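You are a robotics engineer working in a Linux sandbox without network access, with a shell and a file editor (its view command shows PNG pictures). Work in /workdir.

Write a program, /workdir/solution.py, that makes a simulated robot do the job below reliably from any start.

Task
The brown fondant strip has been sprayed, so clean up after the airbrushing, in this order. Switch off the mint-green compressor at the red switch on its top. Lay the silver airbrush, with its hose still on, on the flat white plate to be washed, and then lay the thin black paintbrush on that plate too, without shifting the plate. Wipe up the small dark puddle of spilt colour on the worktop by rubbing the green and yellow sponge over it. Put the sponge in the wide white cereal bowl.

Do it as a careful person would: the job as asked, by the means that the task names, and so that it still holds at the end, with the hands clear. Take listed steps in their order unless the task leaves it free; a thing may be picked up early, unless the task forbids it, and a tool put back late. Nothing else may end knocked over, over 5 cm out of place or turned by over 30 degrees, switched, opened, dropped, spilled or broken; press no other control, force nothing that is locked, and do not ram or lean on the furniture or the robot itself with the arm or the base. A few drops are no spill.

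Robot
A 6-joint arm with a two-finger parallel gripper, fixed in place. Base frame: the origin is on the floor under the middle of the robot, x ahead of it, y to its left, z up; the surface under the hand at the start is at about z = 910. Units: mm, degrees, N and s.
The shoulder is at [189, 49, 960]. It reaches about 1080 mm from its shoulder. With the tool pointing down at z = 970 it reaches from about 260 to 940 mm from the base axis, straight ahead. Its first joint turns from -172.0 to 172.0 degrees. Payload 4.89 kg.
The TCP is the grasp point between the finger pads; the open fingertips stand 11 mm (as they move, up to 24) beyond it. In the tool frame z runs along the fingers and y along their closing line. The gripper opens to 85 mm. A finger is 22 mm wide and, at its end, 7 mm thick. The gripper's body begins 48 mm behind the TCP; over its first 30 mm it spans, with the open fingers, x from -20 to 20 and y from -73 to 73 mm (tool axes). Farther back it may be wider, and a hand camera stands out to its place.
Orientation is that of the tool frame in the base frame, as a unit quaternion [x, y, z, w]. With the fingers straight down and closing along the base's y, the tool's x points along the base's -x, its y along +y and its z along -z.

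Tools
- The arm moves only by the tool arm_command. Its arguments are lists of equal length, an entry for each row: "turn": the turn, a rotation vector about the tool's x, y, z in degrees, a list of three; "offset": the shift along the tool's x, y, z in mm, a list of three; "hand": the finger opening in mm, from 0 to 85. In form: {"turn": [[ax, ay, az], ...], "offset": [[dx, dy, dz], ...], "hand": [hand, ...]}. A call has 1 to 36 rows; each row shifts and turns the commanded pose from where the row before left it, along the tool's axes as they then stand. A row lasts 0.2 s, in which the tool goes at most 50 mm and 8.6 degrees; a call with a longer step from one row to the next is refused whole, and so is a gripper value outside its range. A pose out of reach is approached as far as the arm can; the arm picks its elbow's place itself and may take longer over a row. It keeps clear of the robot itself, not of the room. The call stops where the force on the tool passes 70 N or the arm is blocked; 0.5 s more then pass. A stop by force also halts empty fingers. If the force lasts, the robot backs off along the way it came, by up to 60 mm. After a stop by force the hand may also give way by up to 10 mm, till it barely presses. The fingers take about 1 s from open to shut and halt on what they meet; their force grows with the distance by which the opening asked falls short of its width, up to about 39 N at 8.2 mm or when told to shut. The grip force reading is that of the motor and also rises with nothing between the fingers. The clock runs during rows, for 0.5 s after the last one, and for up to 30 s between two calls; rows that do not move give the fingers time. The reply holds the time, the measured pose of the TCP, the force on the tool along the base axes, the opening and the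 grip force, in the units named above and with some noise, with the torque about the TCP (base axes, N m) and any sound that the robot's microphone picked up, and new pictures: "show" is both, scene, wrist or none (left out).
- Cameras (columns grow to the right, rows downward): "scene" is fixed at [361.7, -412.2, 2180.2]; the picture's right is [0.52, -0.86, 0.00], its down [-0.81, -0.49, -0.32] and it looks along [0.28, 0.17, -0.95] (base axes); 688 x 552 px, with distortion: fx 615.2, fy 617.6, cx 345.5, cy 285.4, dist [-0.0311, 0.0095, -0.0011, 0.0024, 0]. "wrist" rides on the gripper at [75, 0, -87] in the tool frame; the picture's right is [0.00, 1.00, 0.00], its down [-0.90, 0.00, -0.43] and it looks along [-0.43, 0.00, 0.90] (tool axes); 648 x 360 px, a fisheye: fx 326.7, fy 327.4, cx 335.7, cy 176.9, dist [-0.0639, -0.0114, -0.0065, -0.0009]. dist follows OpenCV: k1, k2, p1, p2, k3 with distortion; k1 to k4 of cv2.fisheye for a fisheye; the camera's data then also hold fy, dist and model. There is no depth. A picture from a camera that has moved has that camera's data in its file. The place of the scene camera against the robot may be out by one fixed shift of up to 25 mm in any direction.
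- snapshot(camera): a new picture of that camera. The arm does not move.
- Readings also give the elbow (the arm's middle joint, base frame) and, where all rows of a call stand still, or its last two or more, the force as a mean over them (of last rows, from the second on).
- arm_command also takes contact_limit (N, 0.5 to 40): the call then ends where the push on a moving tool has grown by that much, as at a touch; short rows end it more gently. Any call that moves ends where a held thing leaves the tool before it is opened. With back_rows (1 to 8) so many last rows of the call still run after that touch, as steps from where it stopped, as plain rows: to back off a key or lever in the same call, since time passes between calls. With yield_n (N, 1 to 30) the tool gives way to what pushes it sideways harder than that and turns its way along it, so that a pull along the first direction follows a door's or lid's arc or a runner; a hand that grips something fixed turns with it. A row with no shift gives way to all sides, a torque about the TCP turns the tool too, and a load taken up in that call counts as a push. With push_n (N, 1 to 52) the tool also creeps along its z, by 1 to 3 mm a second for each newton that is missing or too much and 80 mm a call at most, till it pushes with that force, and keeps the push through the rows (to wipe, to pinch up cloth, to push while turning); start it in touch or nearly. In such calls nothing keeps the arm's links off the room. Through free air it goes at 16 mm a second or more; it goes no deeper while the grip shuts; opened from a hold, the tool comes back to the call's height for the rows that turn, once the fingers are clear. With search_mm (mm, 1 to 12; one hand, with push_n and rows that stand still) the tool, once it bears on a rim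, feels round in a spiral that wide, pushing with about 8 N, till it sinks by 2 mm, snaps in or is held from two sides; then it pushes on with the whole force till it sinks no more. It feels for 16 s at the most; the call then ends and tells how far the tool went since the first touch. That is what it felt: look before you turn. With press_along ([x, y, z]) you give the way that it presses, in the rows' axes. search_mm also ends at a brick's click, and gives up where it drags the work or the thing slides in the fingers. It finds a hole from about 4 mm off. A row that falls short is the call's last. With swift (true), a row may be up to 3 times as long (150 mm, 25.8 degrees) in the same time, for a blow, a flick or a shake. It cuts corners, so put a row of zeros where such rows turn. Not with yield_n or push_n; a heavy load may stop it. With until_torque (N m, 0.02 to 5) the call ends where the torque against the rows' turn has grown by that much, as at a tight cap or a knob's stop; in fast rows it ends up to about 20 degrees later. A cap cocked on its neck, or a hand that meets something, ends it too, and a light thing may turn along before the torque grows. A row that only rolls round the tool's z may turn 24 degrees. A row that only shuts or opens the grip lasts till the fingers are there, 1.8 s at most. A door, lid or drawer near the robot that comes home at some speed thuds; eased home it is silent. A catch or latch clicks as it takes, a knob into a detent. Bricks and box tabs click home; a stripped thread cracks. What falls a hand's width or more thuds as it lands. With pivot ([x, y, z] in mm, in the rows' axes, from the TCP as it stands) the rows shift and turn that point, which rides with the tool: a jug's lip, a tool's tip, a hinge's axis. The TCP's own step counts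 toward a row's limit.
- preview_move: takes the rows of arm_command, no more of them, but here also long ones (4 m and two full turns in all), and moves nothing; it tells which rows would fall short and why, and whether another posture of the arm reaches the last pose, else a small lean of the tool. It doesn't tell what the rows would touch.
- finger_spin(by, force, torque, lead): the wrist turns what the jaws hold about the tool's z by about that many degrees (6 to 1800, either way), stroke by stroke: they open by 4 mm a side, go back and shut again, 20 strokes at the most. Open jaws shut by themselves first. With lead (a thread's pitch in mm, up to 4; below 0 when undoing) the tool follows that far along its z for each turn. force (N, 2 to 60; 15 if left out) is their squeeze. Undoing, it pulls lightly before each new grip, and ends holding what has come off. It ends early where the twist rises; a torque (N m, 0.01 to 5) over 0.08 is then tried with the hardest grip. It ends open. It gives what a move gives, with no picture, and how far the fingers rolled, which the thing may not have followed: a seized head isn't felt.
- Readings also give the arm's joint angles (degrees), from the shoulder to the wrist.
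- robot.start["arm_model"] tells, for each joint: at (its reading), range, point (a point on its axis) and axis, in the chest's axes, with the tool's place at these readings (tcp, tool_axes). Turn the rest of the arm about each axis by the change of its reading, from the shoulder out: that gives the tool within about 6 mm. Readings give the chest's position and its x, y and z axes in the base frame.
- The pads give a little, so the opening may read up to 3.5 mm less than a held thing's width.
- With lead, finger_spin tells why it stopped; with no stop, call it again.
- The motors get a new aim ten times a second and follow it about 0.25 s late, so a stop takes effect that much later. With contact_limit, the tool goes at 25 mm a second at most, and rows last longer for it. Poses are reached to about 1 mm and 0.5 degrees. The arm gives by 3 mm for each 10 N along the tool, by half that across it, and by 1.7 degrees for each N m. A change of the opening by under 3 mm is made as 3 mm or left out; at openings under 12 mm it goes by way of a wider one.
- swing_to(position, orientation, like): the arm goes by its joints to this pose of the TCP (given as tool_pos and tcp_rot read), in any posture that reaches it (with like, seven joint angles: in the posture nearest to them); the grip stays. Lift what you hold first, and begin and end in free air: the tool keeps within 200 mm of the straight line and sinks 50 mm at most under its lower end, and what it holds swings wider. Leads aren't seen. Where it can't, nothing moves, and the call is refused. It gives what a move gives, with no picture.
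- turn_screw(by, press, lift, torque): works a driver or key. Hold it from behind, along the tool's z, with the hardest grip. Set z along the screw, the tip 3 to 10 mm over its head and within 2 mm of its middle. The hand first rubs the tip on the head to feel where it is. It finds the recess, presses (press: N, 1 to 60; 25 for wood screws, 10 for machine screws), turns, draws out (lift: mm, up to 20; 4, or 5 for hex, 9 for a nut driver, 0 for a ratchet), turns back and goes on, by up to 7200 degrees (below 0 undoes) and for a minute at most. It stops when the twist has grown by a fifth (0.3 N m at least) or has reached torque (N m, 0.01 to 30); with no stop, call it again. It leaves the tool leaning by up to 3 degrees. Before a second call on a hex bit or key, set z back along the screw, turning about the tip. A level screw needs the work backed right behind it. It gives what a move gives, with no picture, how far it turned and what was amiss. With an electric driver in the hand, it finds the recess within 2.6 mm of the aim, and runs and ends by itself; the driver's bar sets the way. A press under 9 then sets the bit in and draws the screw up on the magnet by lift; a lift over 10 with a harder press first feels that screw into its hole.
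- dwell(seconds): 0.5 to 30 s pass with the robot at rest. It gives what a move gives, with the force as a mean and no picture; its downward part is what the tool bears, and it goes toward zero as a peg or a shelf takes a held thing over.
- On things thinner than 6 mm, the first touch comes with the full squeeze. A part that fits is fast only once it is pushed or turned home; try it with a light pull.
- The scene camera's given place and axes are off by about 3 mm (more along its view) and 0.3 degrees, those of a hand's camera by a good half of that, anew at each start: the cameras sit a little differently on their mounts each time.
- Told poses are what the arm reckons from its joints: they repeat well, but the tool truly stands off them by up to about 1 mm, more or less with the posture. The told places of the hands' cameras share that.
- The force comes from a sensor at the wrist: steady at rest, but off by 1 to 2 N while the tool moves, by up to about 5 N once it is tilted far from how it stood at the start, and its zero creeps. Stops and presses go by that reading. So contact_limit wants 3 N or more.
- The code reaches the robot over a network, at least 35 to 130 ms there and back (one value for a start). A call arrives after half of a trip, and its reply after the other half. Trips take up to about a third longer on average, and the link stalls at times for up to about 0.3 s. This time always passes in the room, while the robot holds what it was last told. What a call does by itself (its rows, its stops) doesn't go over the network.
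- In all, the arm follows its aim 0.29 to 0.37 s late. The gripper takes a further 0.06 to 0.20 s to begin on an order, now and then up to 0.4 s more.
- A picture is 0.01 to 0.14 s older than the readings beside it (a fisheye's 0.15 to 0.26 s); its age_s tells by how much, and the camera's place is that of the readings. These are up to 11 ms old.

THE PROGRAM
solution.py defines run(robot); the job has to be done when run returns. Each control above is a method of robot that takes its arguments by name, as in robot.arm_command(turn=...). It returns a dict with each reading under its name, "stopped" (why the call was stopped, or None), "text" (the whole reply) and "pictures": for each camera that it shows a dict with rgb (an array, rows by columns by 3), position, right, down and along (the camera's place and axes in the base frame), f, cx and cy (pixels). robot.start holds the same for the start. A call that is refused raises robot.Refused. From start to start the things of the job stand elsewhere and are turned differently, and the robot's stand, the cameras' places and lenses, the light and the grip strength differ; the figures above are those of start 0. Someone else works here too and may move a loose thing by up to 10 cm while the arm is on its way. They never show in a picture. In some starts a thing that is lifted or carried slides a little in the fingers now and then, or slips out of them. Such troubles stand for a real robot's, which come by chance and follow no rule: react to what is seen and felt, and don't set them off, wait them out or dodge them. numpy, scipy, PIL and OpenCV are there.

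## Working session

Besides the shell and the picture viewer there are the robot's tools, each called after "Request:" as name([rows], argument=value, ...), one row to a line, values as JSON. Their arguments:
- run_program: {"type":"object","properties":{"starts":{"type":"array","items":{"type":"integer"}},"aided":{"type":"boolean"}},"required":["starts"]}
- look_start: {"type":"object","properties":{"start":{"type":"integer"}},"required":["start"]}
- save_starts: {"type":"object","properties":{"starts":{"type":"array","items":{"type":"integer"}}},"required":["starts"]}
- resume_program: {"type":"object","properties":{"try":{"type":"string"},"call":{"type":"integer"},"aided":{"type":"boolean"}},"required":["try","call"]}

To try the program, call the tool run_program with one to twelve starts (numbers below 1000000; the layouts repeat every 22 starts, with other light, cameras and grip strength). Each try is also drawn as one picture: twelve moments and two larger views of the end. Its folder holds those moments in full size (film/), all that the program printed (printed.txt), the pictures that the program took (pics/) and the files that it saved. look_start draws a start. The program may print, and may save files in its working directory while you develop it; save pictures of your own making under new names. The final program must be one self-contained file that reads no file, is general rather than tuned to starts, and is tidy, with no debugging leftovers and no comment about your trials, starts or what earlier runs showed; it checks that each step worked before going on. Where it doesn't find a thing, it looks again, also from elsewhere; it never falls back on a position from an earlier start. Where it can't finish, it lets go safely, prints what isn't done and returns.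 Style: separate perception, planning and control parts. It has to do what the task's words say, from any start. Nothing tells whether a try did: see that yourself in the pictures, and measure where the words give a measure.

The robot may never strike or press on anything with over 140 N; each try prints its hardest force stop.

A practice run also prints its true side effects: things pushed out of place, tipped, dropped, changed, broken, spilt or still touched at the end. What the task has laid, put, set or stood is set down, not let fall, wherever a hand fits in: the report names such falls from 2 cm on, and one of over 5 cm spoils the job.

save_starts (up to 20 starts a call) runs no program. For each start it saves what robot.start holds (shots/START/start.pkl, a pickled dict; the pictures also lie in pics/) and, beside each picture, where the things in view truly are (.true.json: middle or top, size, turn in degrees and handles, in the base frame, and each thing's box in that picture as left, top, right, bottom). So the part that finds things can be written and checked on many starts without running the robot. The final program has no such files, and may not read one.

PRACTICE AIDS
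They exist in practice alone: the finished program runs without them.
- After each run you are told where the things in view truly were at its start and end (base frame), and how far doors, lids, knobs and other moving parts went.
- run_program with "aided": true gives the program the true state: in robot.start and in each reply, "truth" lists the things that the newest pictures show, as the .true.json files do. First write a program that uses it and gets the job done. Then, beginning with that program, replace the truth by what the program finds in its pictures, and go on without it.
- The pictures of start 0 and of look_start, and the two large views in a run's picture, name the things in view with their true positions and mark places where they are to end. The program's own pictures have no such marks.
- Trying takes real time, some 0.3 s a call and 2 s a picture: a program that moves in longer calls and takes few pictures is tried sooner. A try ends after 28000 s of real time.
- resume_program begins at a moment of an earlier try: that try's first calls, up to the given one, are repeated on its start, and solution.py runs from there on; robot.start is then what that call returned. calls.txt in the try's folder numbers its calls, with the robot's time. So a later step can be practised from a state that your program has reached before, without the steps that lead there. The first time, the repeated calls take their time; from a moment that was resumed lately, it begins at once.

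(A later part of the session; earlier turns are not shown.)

```bash
cd /workdir; cut -c1-210 runs/007_start5/log.txt | sed -n 8,75p
```

```text
7.0 #8 find switch W  [([1049, 44], 2, 0.67)] err -2.2 -0.3 0.0
12.1 cmd  [1039.3, 43.3, 1038.0] lean 28 F [-1.1, -0.9, -0.1] open 0.0 35.9 
15.1 cmd {'contact_limit': 4.5} [1039.6, 43.1, 1024.0] lean 28 F [-1.3, -0.8, 0.8] open 0.0 34.5 ['heard: click', 'stopped in row 12: the force on the tool changed b']
   glow 1.0455896854400635
25.3 #9 find plate W  [([803, -284], 0, 0.71)] err -0.3 -0.6 0.0
28.3 #10 find airbrush W  [([844, -558], -67, 0.8), ([835, -536], 112, 0.38), ([846, -538], 46, 0.37)] err 2.1 2.3 -0.8
31.4 #11 find airbrush W {'rests_on': 910.0} [([845, -557], -66, 0.8), ([836, -537], 112, 0.39), ([712, -570], -10, 0.34)] err 1.5 3.9 0.4
37.8 cmd {'contact_limit': 4.5} [853.2, -576.2, 935.8] lean 24 F [0.9, -1.4, 1.3] open 28.5 0.1 ['stopped in row 12: the force on the tool changed b']
   touch 0.2
40.6 cmd  [853.7, -575.5, 936.6] lean 24 F [1.4, -1.3, 1.5] open 10.4 44.7 
   TRUTH 43.3 airbrush [ 822. -543.  961.] -81.0 87 tcp [833.9, -546.0, 981.8]
   TRUTH 47.2 airbrush [ 796. -314.  960.] -26.0 87 tcp [804.8, -306.6, 980.7]
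47.2 #12 find plate W  [] 
   TRUTH 49.8 airbrush [ 728. -301. 1006.] -26.0 87 tcp [737.0, -293.0, 1026.6]
49.8 #13 find plate W  [([797, -280], 0, 0.51)] err -5.6 2.9 0.0
   TRUTH 52.3 airbrush [ 791. -311.  961.] -26.0 87 tcp [799.9, -303.2, 981.4]
52.3 #14 find plate W  [([798, -279], 0, 0.33)] err -5.4 3.5 0.0
   TRUTH 53.7 airbrush [ 790. -310.  946.] -26.0 95 tcp [799.0, -302.8, 964.8]
   TRUTH 56.7 airbrush [ 791. -311.  929.] -26.0 90 tcp [800.4, -303.4, 948.0]
56.7 cmd {'contact_limit': 4.5} [800.4, -303.4, 948.0] lean 24 F [-1.1, -0.9, -0.3] open 10.4 44.2 ['stopped in row 13: the force on the tool changed b']
   TRUTH 58.5 airbrush [ 791. -311.  926.] -25.0 89 tcp [800.0, -303.3, 945.0]
58.5 cmd {'contact_limit': 4.5} [800.0, -303.3, 945.0] lean 24 F [-1.3, -0.9, -0.8] open 10.4 44.9 ['stopped in row 6: the force on the tool changed by']
   touch -0.3
60.0 cmd  [800.0, -303.4, 945.1] lean 24 F [-1.5, -0.9, 0.0] open 24.3 0.1 
66.5 #15 find plate W  [([800, -282], 0, 0.9)] err -2.9 0.7 0.0
66.5 #16 find airbrush W {'rests_on': 919.0} [] 
67.8 cmd  [799.9, -281.1, 1125.0] lean 0 F [0.4, -0.5, -0.5] open 85.1 0.1 
70.4 #17 find plate W  [([801, -283], 0, 0.83)] err -2.2 0.3 0.0
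70.4 #18 find airbrush W {'rests_on': 919.0} [] 
72.1 #19 find airbrush W  [([785, -298], -14, 0.47)] err 5.0 5.4 -3.6
74.4 #20 find airbrush W {'rests_on': 919.0} [([770, -303], -89, 0.38), ([736, -443], -152, 0.35), ([735, -432], 145, 0.34)] err 0.3 -9.1 -78.6
79.2 #21 find airbrush W {'rests_on': 919.0} [([782, -314], -12, 0.62), ([781, -392], -85, 0.53), ([769, -323], -84, 0.44)] err 5.6 -10.3 -1.1
83.7 #22 find airbrush W {'rests_on': 919.0} [([769, -390], 89, 0.47), ([769, -309], -88, 0.45), ([770, -373], 92, 0.34)] err -88.1 7.7 -80.8
88.2 #23 find airbrush W {'rests_on': 919.0} [([782, -313], -12, 0.63), ([780, -395], -84, 0.52), ([756, -374], -118, 0.42)] err 5.8 -10.0 -1.1
PRINT lay_airbrush: the airbrush does not stay in one place
89.6 cmd  [772.1, -388.9, 1024.9] lean 20 F [-0.5, -0.5, -0.9] open 85.1 0.0 
90.7 cmd  [770.7, -390.7, 1038.5] lean 20 F [-0.6, -0.5, -1.4] open 85.1 0.0 ['out of reach, approached as far as the arm can: ro']
91.6 cmd  [769.7, -390.3, 1042.8] lean 19 F [-1.1, -0.5, -1.7] open 85.1 0.0 ['out of reach, approached as far as the arm can: ro']
96.3 #24 find plate W  [([801, -283], 0, 0.66)] err -1.5 0.0 0.0
96.3 #25 find airbrush W {'rests_on': 919.0} [] 
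98.0 #26 find airbrush W  [([766, -373], 158, 0.3)] err -15.0 70.5 -11.9
100.0 #27 find airbrush W  [([781, -302], -7, 0.56), ([743, -409], 152, 0.34), ([767, -373], 161, 0.32)] err 2.5 1.1 3.2
101.9 #28 find airbrush W  [([732, -452], 120, 0.3)] err -105.9 115.5 -49.6
107.0 #29 find airbrush S  [([788, -297], -10, 0.78), ([997, 377], -166, 0.44), ([1172, 162], -100, 0.36)] err 8.1 6.8 0.4
107.0 #30 find airbrush W  [([792, -310], -9, 0.51), ([814, 133], 1, 0.32), ([756, 348], -170, 0.32)] err 14.2 -5.9 1.4
112.0 #31 find airbrush S  [([788, -298], -10, 0.78), ([998, 378], -166, 0.44), ([808, -824], 178, 0.36)] err 8.1 6.5 0.2
112.0 #32 find airbrush W  [([308, -222], -91, 0.39), ([307, -327], -91, 0.38), ([1027, 45], -94, 0.37)] err -73.8 -471.1 -80.3
116.1 #33 find airbrush S  [([788, -297], -10, 0.8), ([998, 377], -166, 0.44), ([1173, 159], -100, 0.37)] err 8.0 7.2 0.4
116.1 #34 find airbrush W  [([786, -298], -10, 0.5), ([315, -618], -90, 0.39), ([1020, -12], 92, 0.38)] err 7.0 5.8 0.4
121.2 #35 find airbrush S  [([788, -297], -10, 0.78), ([998, 377], -166, 0.44), ([764, -292], 169, 0.35)] err 8.1 6.8 0.4
121.2 #36 find airbrush W  [([785, -311], -10, 0.74), ([1019, 65], -8, 0.4), ([1016, -19], 90, 0.36)] err 8.0 -7.0 0.7
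125.5 #37 find airbrush S  [([788, -298], -10, 0.77), ([997, 378], -166, 0.44), ([764, -292], 169, 0.34)] err 8.1 6.5 0.2
125.5 #38 find airbrush W  [([639, -155], 92, 0.33), ([718, -235], 170, 0.3)] err 151.4 135.0 -77.8
132.1 #39 find airbrush W  [([994, 370], -163, 0.48), ([1005, 342], -95, 0.36), ([1006, 253], 95, 0.36)] err -400.0 -581.6 27.2
134.4 #40 find airbrush W {'rests_on': 910.0} [([996, 373], -164, 0.52), ([1030, 303], 90, 0.4), ([1006, 351], 174, 0.38)] err -392.5 -590.9 26.2
141.0 cmd {'contact_limit': 4.5} [971.5, 365.1, 940.1] lean 23 F [-0.6, -1.6, 0.9] open 28.5 0.6 ['stopped in row 12: the force on the tool changed b']
142.6 cmd {'contact_limit': 4.5} [971.5, 365.5, 940.6] lean 22 F [-1.3, -1.2, -0.1] open 28.5 0.1 ['stopped in row 5: the force on the tool changed by']
   touch 5.1
145.4 cmd  [971.9, 365.3, 940.5] lean 22 F [-1.1, -0.9, 0.0] open 0.0 33.0 
PRINT lay_airbrush: the fingers closed to 0.0 mm
146.9 cmd  [971.8, 365.3, 940.8] lean 22 F [-1.3, -0.9, 1.9] open 16.0 0.0 
149.9 cmd  [945.6, 358.8, 1069.0] lean 22 F [-2.0, -0.8, 0.3] open 16.0 0.0 ['out of reach, approached as far as the arm can: ro']
155.8 #41 find plate W  [([801, -282], 0, 0.77)] err -1.9 0.6 0.0
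155.8 #42 find airbrush W {'rests_on': 919.0} [] 
161.6 #43 find airbrush W  [([994, 370], -164, 0.47), ([1005, 340], -95, 0.35), ([1006, 251], 95, 0.35)] err -397.9 -583.0 26.9
166.8 #44 find airbrush S  [([788, -297], -10, 0.78), ([998, 377], -166, 0.43), ([1172, 163], -101, 0.36)] err 8.0 7.2 0.4
166.8 #45 find airbrush W  [([746, -456], 56, 0.33), ([756, 349], -168, 0.33), ([792, 325], -69, 0.31)] err -146.1 -57.3 66.9
172.6 #46 find airbrush W  [([848, -135], -54, 0.32)] err -96.0 154.3 -44.1
```

View /workdir/runs/007_start5/film.png

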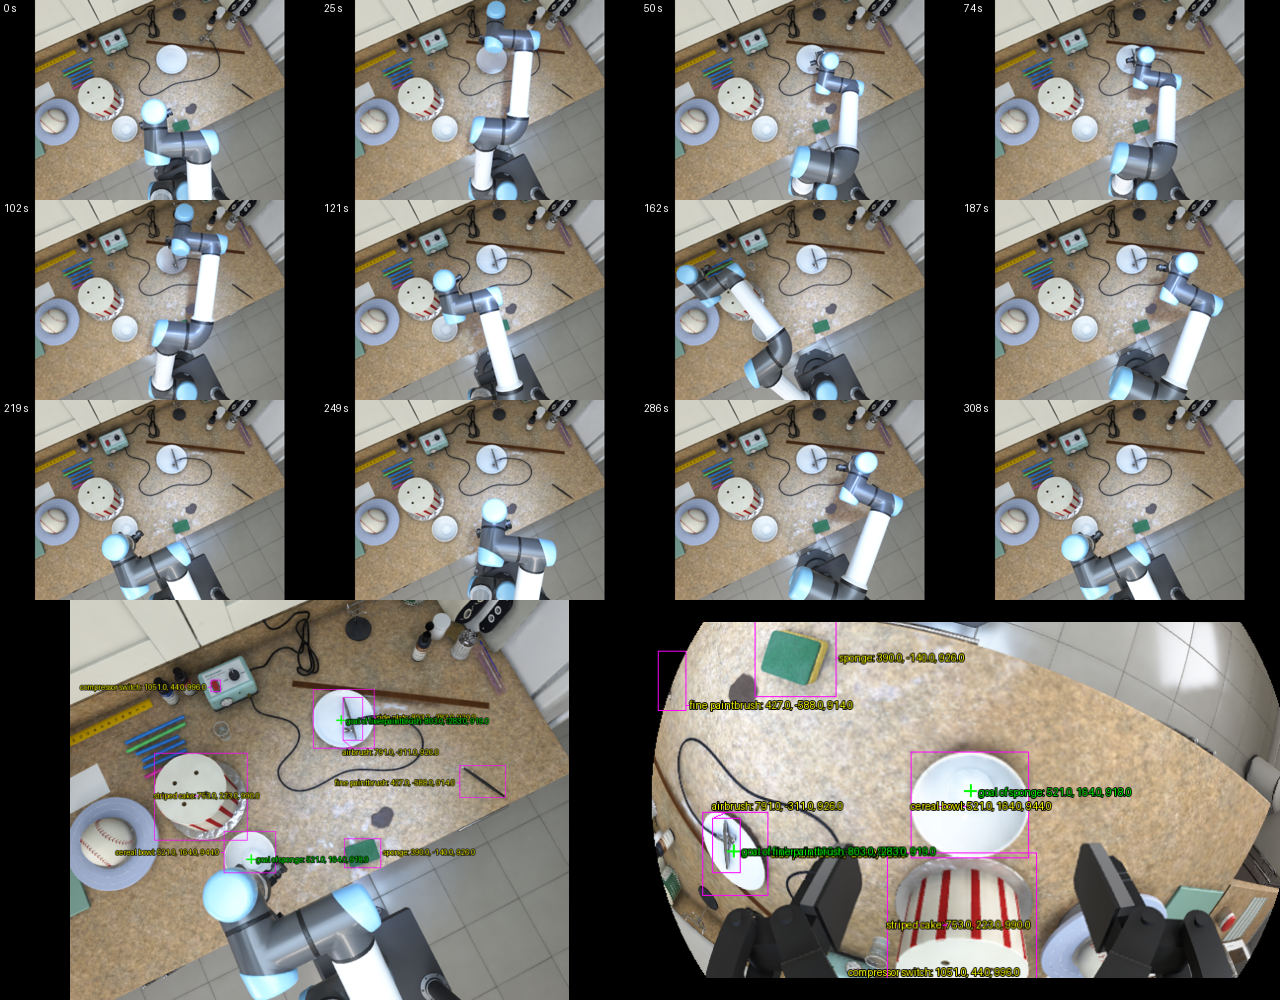

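```bash
cd /workdir; R=runs/007_start5; python3 dev/pk.py view/a.png 2 1 $R/f012.pkl $R/f016.pkl $R/f009.pkl $R/f020.pkl $R/f021.pkl $R/f014.pkl; for s in 2 3 4 6; do echo == $s; grep -n -B7 -A3 PRINT runs/007_start$s/log.txt | cut -c1-200 | head -38; done
```

```text
== 2
30-63.6 #14 find airbrush W {'rests_on': 919.0} [([733, -306], -3, 0.48), ([785, -418], -124, 0.32)] err -1.6 7.0 -1.6
31-68.3 #15 find paintbrush W  [([432, -590], 95, 1.11), ([432, -589], 95, 1.09), ([432, -592], 95, 1.08)] err 11.0 2.1 -0.2
32-71.1 #16 find paintbrush W {'rests_on': 910.0} [([434, -590], 94, 1.06), ([434, -590], 95, 1.05), ([435, -596], 94, 1.04)] err 10.5 0.2 -0.5
33-   TRUTH 74.4 fine paintbrush [ 381. -567.  914.] -85.0 0 tcp [433.7, -590.4, 948.9]
34-77.3 cmd {'contact_limit': 4.5} [434.0, -590.4, 933.7] lean 0 F [-0.3, -0.6, 0.7] open 27.6 0.0 ['stopped in row 11: the force on the tool changed b']
35-   touch 0.6
36-79.9 cmd  [433.9, -590.5, 934.9] lean 0 F [0.0, -0.8, -0.5] open 0.0 28.3 
37:PRINT lay_paintbrush: the fingers closed to 0.0 mm
38-81.4 cmd  [433.9, -590.5, 934.9] lean 0 F [0.4, -0.6, -0.5] open 16.1 0.1 
39-87.1 #17 find paintbrush W  [([379, -568], 95, 0.98), ([379, -563], 94, 0.9), ([380, -576], 97, 0.67)] err -0.6 1.8 -0.2
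40-89.0 #18 find paintbrush W  [([378, -557], 94, 1.1), ([378, -557], 94, 1.09), ([378, -554], 95, 1.07)] err 10.2 2.0 -0.5
--
77-   TRUTH 179.1 sponge [436. 122. 943.] None None tcp [434.2, 120.3, 961.3]
78-179.1 cmd {'contact_limit': 3.5} [434.2, 120.3, 961.3] lean 0 F [0.5, -0.3, 3.2] open 45.8 6.0 ['stopped in row 18: the force on the tool changed b']
79-   touch -2.0
80-   TRUTH 180.6 sponge [436. 122. 950.] None None tcp [432.8, 120.4, 960.9]
81-180.6 cmd  [432.8, 120.4, 960.9] lean 0 F [0.5, -0.3, 0.3] open 70.0 0.1 
82-186.8 #31 find bowl W  [([433, 121], 0, 1.0)] err -4.1 -1.4 0.0
83-186.8 #32 find sponge W {'rests_on': 934.0} [([433, 120], 51, 0.87), ([433, 120], 51, 0.44)] err -3.2 1.2 0.0
84:PRINT All done.
== 3
46-91.2 #26 find paintbrush W {'rests_on': 910.0} [([374, -375], 77, 1.0), ([378, -360], 76, 0.95), ([380, -340], 76, 0.59)] err -15.7 0.3 0.2
47-97.4 cmd {'contact_limit': 4.5} [373.7, -375.4, 933.9] lean 0 F [-0.5, 0.0, 0.9] open 28.1 0.0 ['stopped in row 11: the force on the tool changed b']
48-   touch 0.8
49-100.4 cmd  [373.8, -375.3, 934.9] lean 0 F [-0.5, 0.2, 0.1] open 8.9 22.3 
50-   TRUTH 102.8 fine paintbrush [ 377. -360.  959.] 77.0 0 tcp [373.5, -375.2, 980.4]
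51-   TRUTH 104.9 fine paintbrush [ 439. -341.  914.] 95.0 0 tcp [491.0, -343.8, 980.0]
52-104.9 cmd  [491.0, -343.8, 980.0] lean 0 F [-0.4, 0.2, -0.2] open 0.0 18.4 ['stopped in row 7: the held thing left the tool; th']
53:PRINT lay_paintbrush: it slipped out of the fingers
54-106.5 cmd  [491.1, -343.5, 979.7] lean 0 F [-0.7, 0.1, -0.3] open 16.1 0.0 
55-111.9 #27 find paintbrush W  [([437, -347], 94, 1.04), ([437, -345], 95, 1.03), ([438, -356], 94, 0.99)] err -5.4 2.4 -0.5
56-113.9 #28 find paintbrush W  [([437, -346], 95, 1.04), ([438, -345], 95, 1.03), ([437, -348], 95, 1.02)] err -4.8 2.5 0.2
--
114-233.6 #51 find bowl W  [([426, 57], 0, 0.38)] err 0.9 6.4 0.0
115-237.2 #52 find bowl S  [([435, 53], 0, 0.99)] err 10.1 2.4 0.0
116-237.2 #53 find bowl W  [] 
117-241.7 #54 find bowl S  [] 
118-241.7 #55 find bowl W  [] 
119-245.3 #56 find bowl S  [] 
120-245.3 #57 find bowl W  [([422, 55], 0, 0.79)] err -3.4 4.3 0.0
121:PRINT stow_sponge: the bowl is not to be seen
122-246.8 cmd  [374.3, -62.7, 1250.0] lean -12 F [0.0, 0.5, -0.1] open 85.2 0.1 
123-250.8 #58 find bowl W  [] 
124-253.5 #59 find bowl S  [([435, 53], 0, 0.99)] err 10.2 2.2 0.0
--
127-258.0 #62 find bowl W  [] 
128-261.5 #63 find bowl S  [([435, 53], 0, 0.99)] err 10.1 2.4 0.0
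129-261.5 #64 find bowl W  [] 
130-266.1 #65 find bowl S  [] 
131-266.1 #66 find bowl W  [] 
132-269.8 #67 find bowl S  [] 
133-269.8 #68 find bowl W  [([421, 55], 0, 0.78)] err -3.5 4.4 0.0
134:PRINT stow_sponge: the bowl is not to be seen
135-271.3 cmd  [374.9, -64.3, 1248.5] lean -12 F [-0.1, 0.5, -0.3] open 85.2 0.0 
136-275.3 #69 find bowl W  [] 
137-277.9 #70 find bowl S  [([435, 53], 0, 0.98)] err 10.2 2.2 0.0
--
140-282.5 #73 find bowl W  [([425, 58], 0, 0.36)] err 0.5 6.5 0.0
141-286.0 #74 find bowl S  [([435, 53], 0, 0.99)] err 10.1 2.4 0.0
== 4
46-98.3 #30 find airbrush W  [([813, -272], -12, 0.64), ([798, -352], 82, 0.42), ([793, -266], 168, 0.36)] err 5.5 1.5 1.9
47-100.5 #31 find airbrush W  [([798, -354], 80, 0.39), ([764, -394], 59, 0.32), ([742, -448], 111, 0.32)] err -82.0 -5.4 -86.8
48-102.5 #32 find airbrush W  [([813, -272], -11, 0.64), ([793, -268], 168, 0.43), ([791, -344], 66, 0.39)] err 6.1 0.8 2.2
49-105.2 #33 find airbrush W {'rests_on': 919.0} [([798, -280], -89, 0.4), ([778, -368], -116, 0.34), ([797, -349], -38, 0.34)] err 8.0 -9.2 -75.8
50-109.9 #34 find airbrush W {'rests_on': 919.0} [([812, -279], -14, 0.65), ([796, -347], 76, 0.5), ([822, -360], -68, 0.47)] err 7.1 -5.6 -1.1
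51-114.7 #35 find airbrush W {'rests_on': 919.0} [([800, -277], -93, 0.41), ([777, -368], -116, 0.35), ([797, -349], -38, 0.34)] err 5.8 -6.2 -79.8
52-119.3 #36 find airbrush W {'rests_on': 919.0} [([811, -279], -14, 0.62), ([796, -346], 76, 0.49), ([822, -360], -69, 0.47)] err 5.8 -5.9 -0.3
53:PRINT lay_airbrush: the airbrush does not stay in one place
54-120.6 cmd  [795.6, -357.6, 1024.2] lean 20 F [-0.1, 0.9, -0.6] open 85.2 0.1 
55-122.2 cmd  [794.6, -361.1, 1045.7] lean 20 F [-0.2, 0.7, -1.0] open 85.2 0.1 ['out of reach, approached as far as the arm can: ro']
56-123.1 cmd  [793.1, -360.7, 1050.9] lean 20 F [-0.1, 0.8, -0.9] open 85.2 0.1 ['out of reach, approached as far as the arm can: ro']
--
77-176.0 #57 find airbrush W  [([813, -272], -12, 0.62), ([798, -352], 82, 0.42), ([794, -266], 169, 0.37)] err 6.0 1.6 1.4
78-178.1 #58 find airbrush W  [([798, -353], 80, 0.41), ([765, -393], 59, 0.33), ([742, -448], 111, 0.32)] err -81.2 -5.8 -87.1
79-180.1 #59 find airbrush W  [([812, -272], -11, 0.62), ([789, -266], 168, 0.41), ([790, -343], 66, 0.39)] err 5.5 0.4 2.2
80-182.8 #60 find airbrush W {'rests_on': 919.0} [([800, -276], -92, 0.39), ([801, -353], 3, 0.36), ([778, -368], -117, 0.34)] err 4.6 -6.7 -78.3
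81-187.4 #61 find airbrush W {'rests_on': 919.0} [([812, -280], -15, 0.64), ([822, -360], -69, 0.48), ([797, -348], 76, 0.47)] err 7.0 -6.1 -1.3
82-191.9 #62 find airbrush W {'rests_on': 919.0} [([798, -280], -90, 0.41), ([789, -345], 68, 0.35), ([778, -368], -116, 0.34)] err 7.6 -8.8 -76.6
83-196.8 #63 find airbrush W {'rests_on': 919.0} [([812, -279], -15, 0.65), ([796, -347], 76, 0.49), ([799, -287], -86, 0.48)] err 6.5 -5.4 -1.3
84:PRINT lay_airbrush: the airbrush does not stay in one place
85-198.1 cmd  [798.5, -359.8, 1024.9] lean 20 F [-0.2, 0.8, -0.4] open 85.2 0.0 
86-199.0 cmd  [797.3, -361.0, 1031.9] lean 20 F [-0.1, 0.5, -0.9] open 85.2 0.1 ['out of reach, approached as far as the arm can: ro']
87-199.9 cmd  [796.1, -361.1, 1036.3] lean 20 F [-0.4, 0.2, -0.8] open 85.2 0.1 ['out of reach, approached as far as the arm can: ro']
--
137-   TRUTH 320.3 sponge [500.  74. 943.] None None tcp [499.7, 76.3, 959.8]
138-320.3 cmd {'contact_limit': 3.5} [499.7, 76.3, 959.8] lean 0 F [-0.3, 0.5, 3.2] open 46.0 5.4 ['stopped in row 19: the force on the tool changed b']
139-   touch -3.5
140-   TRUTH 321.8 sponge [500.  75. 950.] None None tcp [498.6, 76.0, 958.8]
141-321.8 cmd  [498.6, 76.0, 958.8] lean 0 F [0.1, 0.0, -0.2] open 70.0 0.0 
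142-329.4 #80 find bowl W  [([499, 76], 0, 0.98)] err -1.8 -0.1 0.0
143-329.4 #81 find sponge W {'rests_on': 934.0} [([499, 75], 105, 0.86), ([499, 75], 105, 0.43)] err 0.3 0.7 0.0
144:PRINT All done.
== 6
108-203.2 #45 find sponge W  [] 
109-   TRUTH 207.7 sponge [ 687.   14. 1169.] None None tcp [679.2, 27.3, 1200.2]
110-207.7 #46 find sponge S  [] 
111-207.7 #47 find sponge W  [] 
112-   TRUTH 211.4 sponge [ 373.  -78. 1218.] None None tcp [374.3, -64.6, 1248.8]
113-211.4 #48 find sponge S  [] 
114-211.4 #49 find sponge W  [] 
115:PRINT stow_sponge: the sponge is not to be seen
116-212.8 cmd  [374.4, -64.6, 1248.9] lean -12 F [0.4, 0.4, -1.0] open 85.1 0.0 
117-   TRUTH 214.1 sponge [ 371.  -78. 1248.] None None tcp [374.3, -64.2, 1278.8]
118-   TRUTH 217.3 sponge [ 479.  103. 1092.] None None tcp [471.2, 115.4, 1124.5]
--
130-229.6 #57 find sponge W  [] 
131-   TRUTH 234.0 sponge [ 688.   13. 1168.] None None tcp [680.1, 27.3, 1200.1]
132-234.0 #58 find sponge S  [] 
133-234.0 #59 find sponge W  [] 
134-   TRUTH 237.7 sponge [ 366.  -80. 1216.] None None tcp [374.8, -63.9, 1251.5]
135-237.7 #60 find sponge S  [] 
136-237.7 #61 find sponge W  [] 
137:PRINT stow_sponge: the sponge is not to be seen
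138-239.2 cmd  [374.8, -63.9, 1251.4] lean -12 F [1.0, 0.8, -0.9] open 85.1 0.0 
139-   TRUTH 240.4 sponge [ 366.  -80. 1246.] None None tcp [374.4, -63.5, 1280.6]
140-   TRUTH 243.6 sponge [ 479.  103. 1092.] None None tcp [470.7, 116.0, 1124.6]
--
152-255.8 #69 find sponge W  [] 
153-   TRUTH 260.3 sponge [ 687.   13. 1169.] None None tcp [678.8, 26.9, 1200.5]
154-260.3 #70 find sponge S  [] 
155-260.3 #71 find sponge W  [] 
156-   TRUTH 264.0 sponge [ 368.  -83. 1215.] None None tcp [375.7, -65.0, 1251.7]
157-264.0 #72 find sponge S  [] 
158-264.0 #73 find sponge W  [] 
159:PRINT stow_sponge: the sponge is not to be seen
160-265.4 cmd  [375.8, -65.1, 1251.7] lean -12 F [0.7, 0.5, -0.7] open 85.1 0.1 
161-   TRUTH 266.7 sponge [ 368.  -83. 1245.] None None tcp [375.8, -64.8, 1281.5]
162-   TRUTH 269.9 sponge [ 479.  101. 1090.] None None tcp [469.4, 115.4, 1124.3]
--
174-282.1 #81 find sponge W  [] 
175-   TRUTH 286.6 sponge [ 690.   11. 1168.] None None tcp [679.3, 26.9, 1200.5]
```

View /workdir/view/a.png

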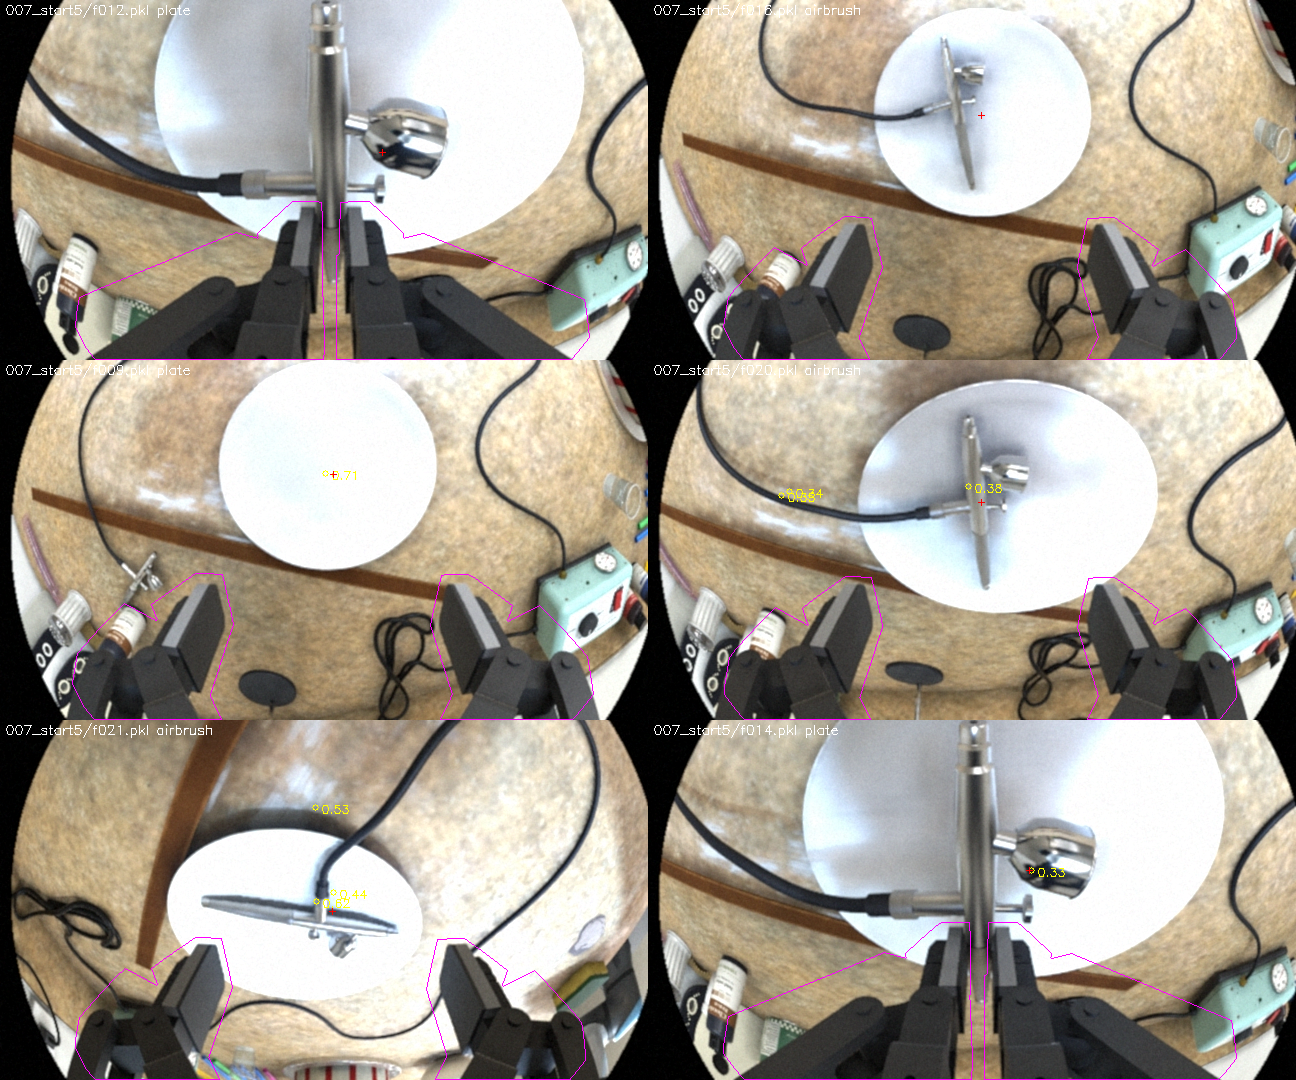

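```bash
cd /workdir; sed -n 52,92p runs/007_start6/log.txt | cut -c1-190; grep -n "find bowl" runs/007_start3/log.txt | head -8 | cut -c1-150; sed -n 28,46p runs/007_start3/log.txt | cut -c1-190
```

```text
129.0 cmd {'contact_limit': 3.5} [457.6, -250.4, 947.6] lean 0 F [0.1, 0.3, 1.7] open 46.4 6.0 ['stopped in row 6: the force on the tool changed by']
130.8 cmd {'contact_limit': 3.5} [457.6, -250.3, 945.5] lean 0 F [-0.1, -0.1, 2.9] open 46.9 6.1 ['stopped in row 6: the force on the tool changed by']
132.6 cmd {'contact_limit': 3.5} [457.7, -250.5, 944.1] lean 0 F [-0.4, 0.2, 4.1] open 46.9 6.8 ['stopped in row 6: the force on the tool changed by']
   touch 0.8
   TRUTH 140.6 sponge [ 462. -254.  926.] None None tcp [459.3, -252.4, 940.9]
140.6 cmd {'push_n': 7} [459.3, -252.4, 940.9] lean 0 F [2.2, -2.7, 6.1] open 46.9 7.4 
   TRUTH 145.0 sponge [ 384. -119.  998.] None None tcp [383.5, -120.2, 1021.7]
145.0 #23 find puddle W {'least_area': 120} [] 
   TRUTH 146.0 sponge [ 384. -119. 1002.] None None tcp [383.1, -120.0, 1025.1]
   TRUTH 150.2 sponge [ 447.  116. 1002.] None None tcp [446.0, 115.4, 1025.9]
150.2 #24 find bowl W  [] 
   TRUTH 152.9 sponge [ 386.   82. 1047.] None None tcp [385.4, 80.9, 1069.8]
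152.9 #25 find bowl W  [] 
152.9 #26 find bowl S  [([447, 114], 0, 0.41)] err -10.6 0.8 0.0
   TRUTH 155.6 sponge [ 448.  114. 1002.] None None tcp [447.6, 113.0, 1025.5]
155.6 #27 find bowl W  [] 
   TRUTH 158.2 sponge [ 388.   80. 1047.] None None tcp [387.0, 79.1, 1070.5]
158.2 #28 find bowl W  [] 
158.2 #29 find bowl S  [([447, 114], 0, 0.42)] err -10.7 0.8 0.0
   TRUTH 161.0 sponge [ 448.  115. 1002.] None None tcp [447.0, 114.3, 1025.0]
161.0 #30 find bowl W  [] 
   TRUTH 163.6 sponge [ 388.   79. 1047.] None None tcp [387.4, 78.6, 1070.2]
163.6 #31 find bowl W  [] 
163.6 #32 find bowl S  [([447, 114], 0, 0.43)] err -10.7 0.8 0.0
   TRUTH 166.3 sponge [ 448.  115. 1002.] None None tcp [446.7, 113.8, 1025.6]
166.3 #33 find bowl W  [] 
   TRUTH 169.0 sponge [ 388.   80. 1047.] None None tcp [387.4, 78.7, 1070.6]
169.0 #34 find bowl W  [] 
169.0 #35 find bowl S  [([447, 114], 0, 0.42)] err -10.6 0.8 0.0
   TRUTH 172.7 sponge [448. 114. 965.] None None tcp [447.4, 113.1, 988.3]
   TRUTH 176.7 sponge [449. 114. 946.] None None tcp [448.0, 113.1, 965.2]
176.7 cmd {'contact_limit': 3.5} [448.0, 113.1, 965.2] lean 0 F [1.1, 0.6, 1.7] open 46.4 5.8 ['stopped in row 16: the force on the tool changed b']
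   TRUTH 179.0 sponge [449. 114. 942.] None None tcp [447.8, 113.8, 956.6]
179.0 cmd {'contact_limit': 3.5} [447.8, 113.8, 956.6] lean 0 F [0.5, -0.1, 3.6] open 46.9 6.4 ['stopped in row 9: the force on the tool changed by']
   touch -6.7
   TRUTH 181.1 sponge [451. 114. 951.] None None tcp [448.0, 113.7, 956.7]
181.1 cmd  [448.0, 113.7, 956.7] lean 0 F [-0.1, -0.3, -0.5] open 70.8 0.0 
   TRUTH 183.9 sponge [455. 109. 988.] None None tcp [447.2, 113.3, 1026.2]
   TRUTH 185.1 sponge [ 455.  109. 1071.] None None tcp [447.4, 113.2, 1109.7]
   TRUTH 186.9 sponge [ 469.  104. 1092.] None None tcp [462.1, 117.7, 1124.9]
186.9 #36 find bowl W  [([456, 113], 0, 0.64)] err -2.1 -0.3 0.0
7:0.0 #7 find bowl S  [([437, 53], 0, 0.4)] err 11.8 2.1 0.0
85:170.6 #40 find bowl S  [([435, 53], 0, 0.99)] err 10.2 2.1 0.0
86:170.6 #41 find bowl W  [([422, 51], 0, 1.0)] err -3.4 -0.4 0.0
87:173.6 #42 find bowl W  [([422, 51], 0, 1.0)] err -3.2 0.4 0.0
103:212.7 #46 find bowl W  [([419, 51], 0, 0.38)] err -6.0 0.4 0.0
110:226.5 #47 find bowl W  [] 
111:229.1 #48 find bowl S  [([435, 53], 0, 0.98)] err 10.2 2.2 0.0
112:229.1 #49 find bowl W  [([421, 51], 0, 0.99)] err -3.6 -0.3 0.0
   TRUTH 59.6 airbrush [ 764. -333.  955.] -18.0 82 tcp [772.1, -324.3, 981.5]
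59.6 #17 find plate W  [] 
   TRUTH 62.2 airbrush [ 694. -331. 1001.] -18.0 83 tcp [701.8, -322.7, 1026.5]
62.2 #18 find plate W  [] 
62.2 #19 find plate S  [([766, -301], 0, 0.62)] err 16.8 3.9 0.0
   TRUTH 64.9 airbrush [ 764. -331.  955.] -18.0 82 tcp [771.8, -323.1, 981.5]
64.9 #20 find plate W  [] 
   TRUTH 67.6 airbrush [ 693. -330. 1000.] -19.0 86 tcp [702.1, -321.1, 1025.9]
67.6 #21 find plate W  [] 
67.6 #22 find plate S  [([766, -301], 0, 0.61)] err 16.8 3.7 0.0
   TRUTH 71.1 airbrush [ 761. -332.  942.] -17.0 85 tcp [772.0, -323.6, 965.9]
   TRUTH 74.8 airbrush [ 760. -332.  925.] -17.0 84 tcp [771.9, -323.6, 943.2]
74.8 cmd {'contact_limit': 4.5} [771.9, -323.6, 943.2] lean 24 F [0.7, -0.2, 2.4] open 10.3 22.8 ['stopped in row 16: the force on the tool changed b']
   touch -2.1
76.4 cmd  [771.9, -323.6, 943.2] lean 24 F [0.0, 0.3, 0.6] open 23.5 0.1 
83.2 #23 find plate W  [([747, -305], 0, 0.68)] err -1.7 0.4 0.0
83.2 #24 find airbrush W {'rests_on': 919.0} [([747, -321], -2, 0.58), ([747, -321], -2, 0.58), ([741, -406], 83, 0.35)] err 0.7 3.0 0.4
87.6 #25 find paintbrush W  [([375, -365], 76, 1.05), ([374, -364], 76, 1.04), ([372, -374], 78, 0.97)] err -5.6 1.7 -0.5
91.2 #26 find paintbrush W {'rests_on': 910.0} [([374, -375], 77, 1.0), ([378, -360], 76, 0.95), ([380, -340], 76, 0.59)] err -15.7 0.3 0.2
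```

```bash
cd /workdir; R=runs/007_start3; Q=runs/007_start6; python3 dev/pk.py view/a.png 2 1 $R/f017.pkl $R/f018.pkl $R/f047.pkl $Q/f024.pkl $Q/f025.pkl $Q/f036.pkl
```

```text
(no output)
```

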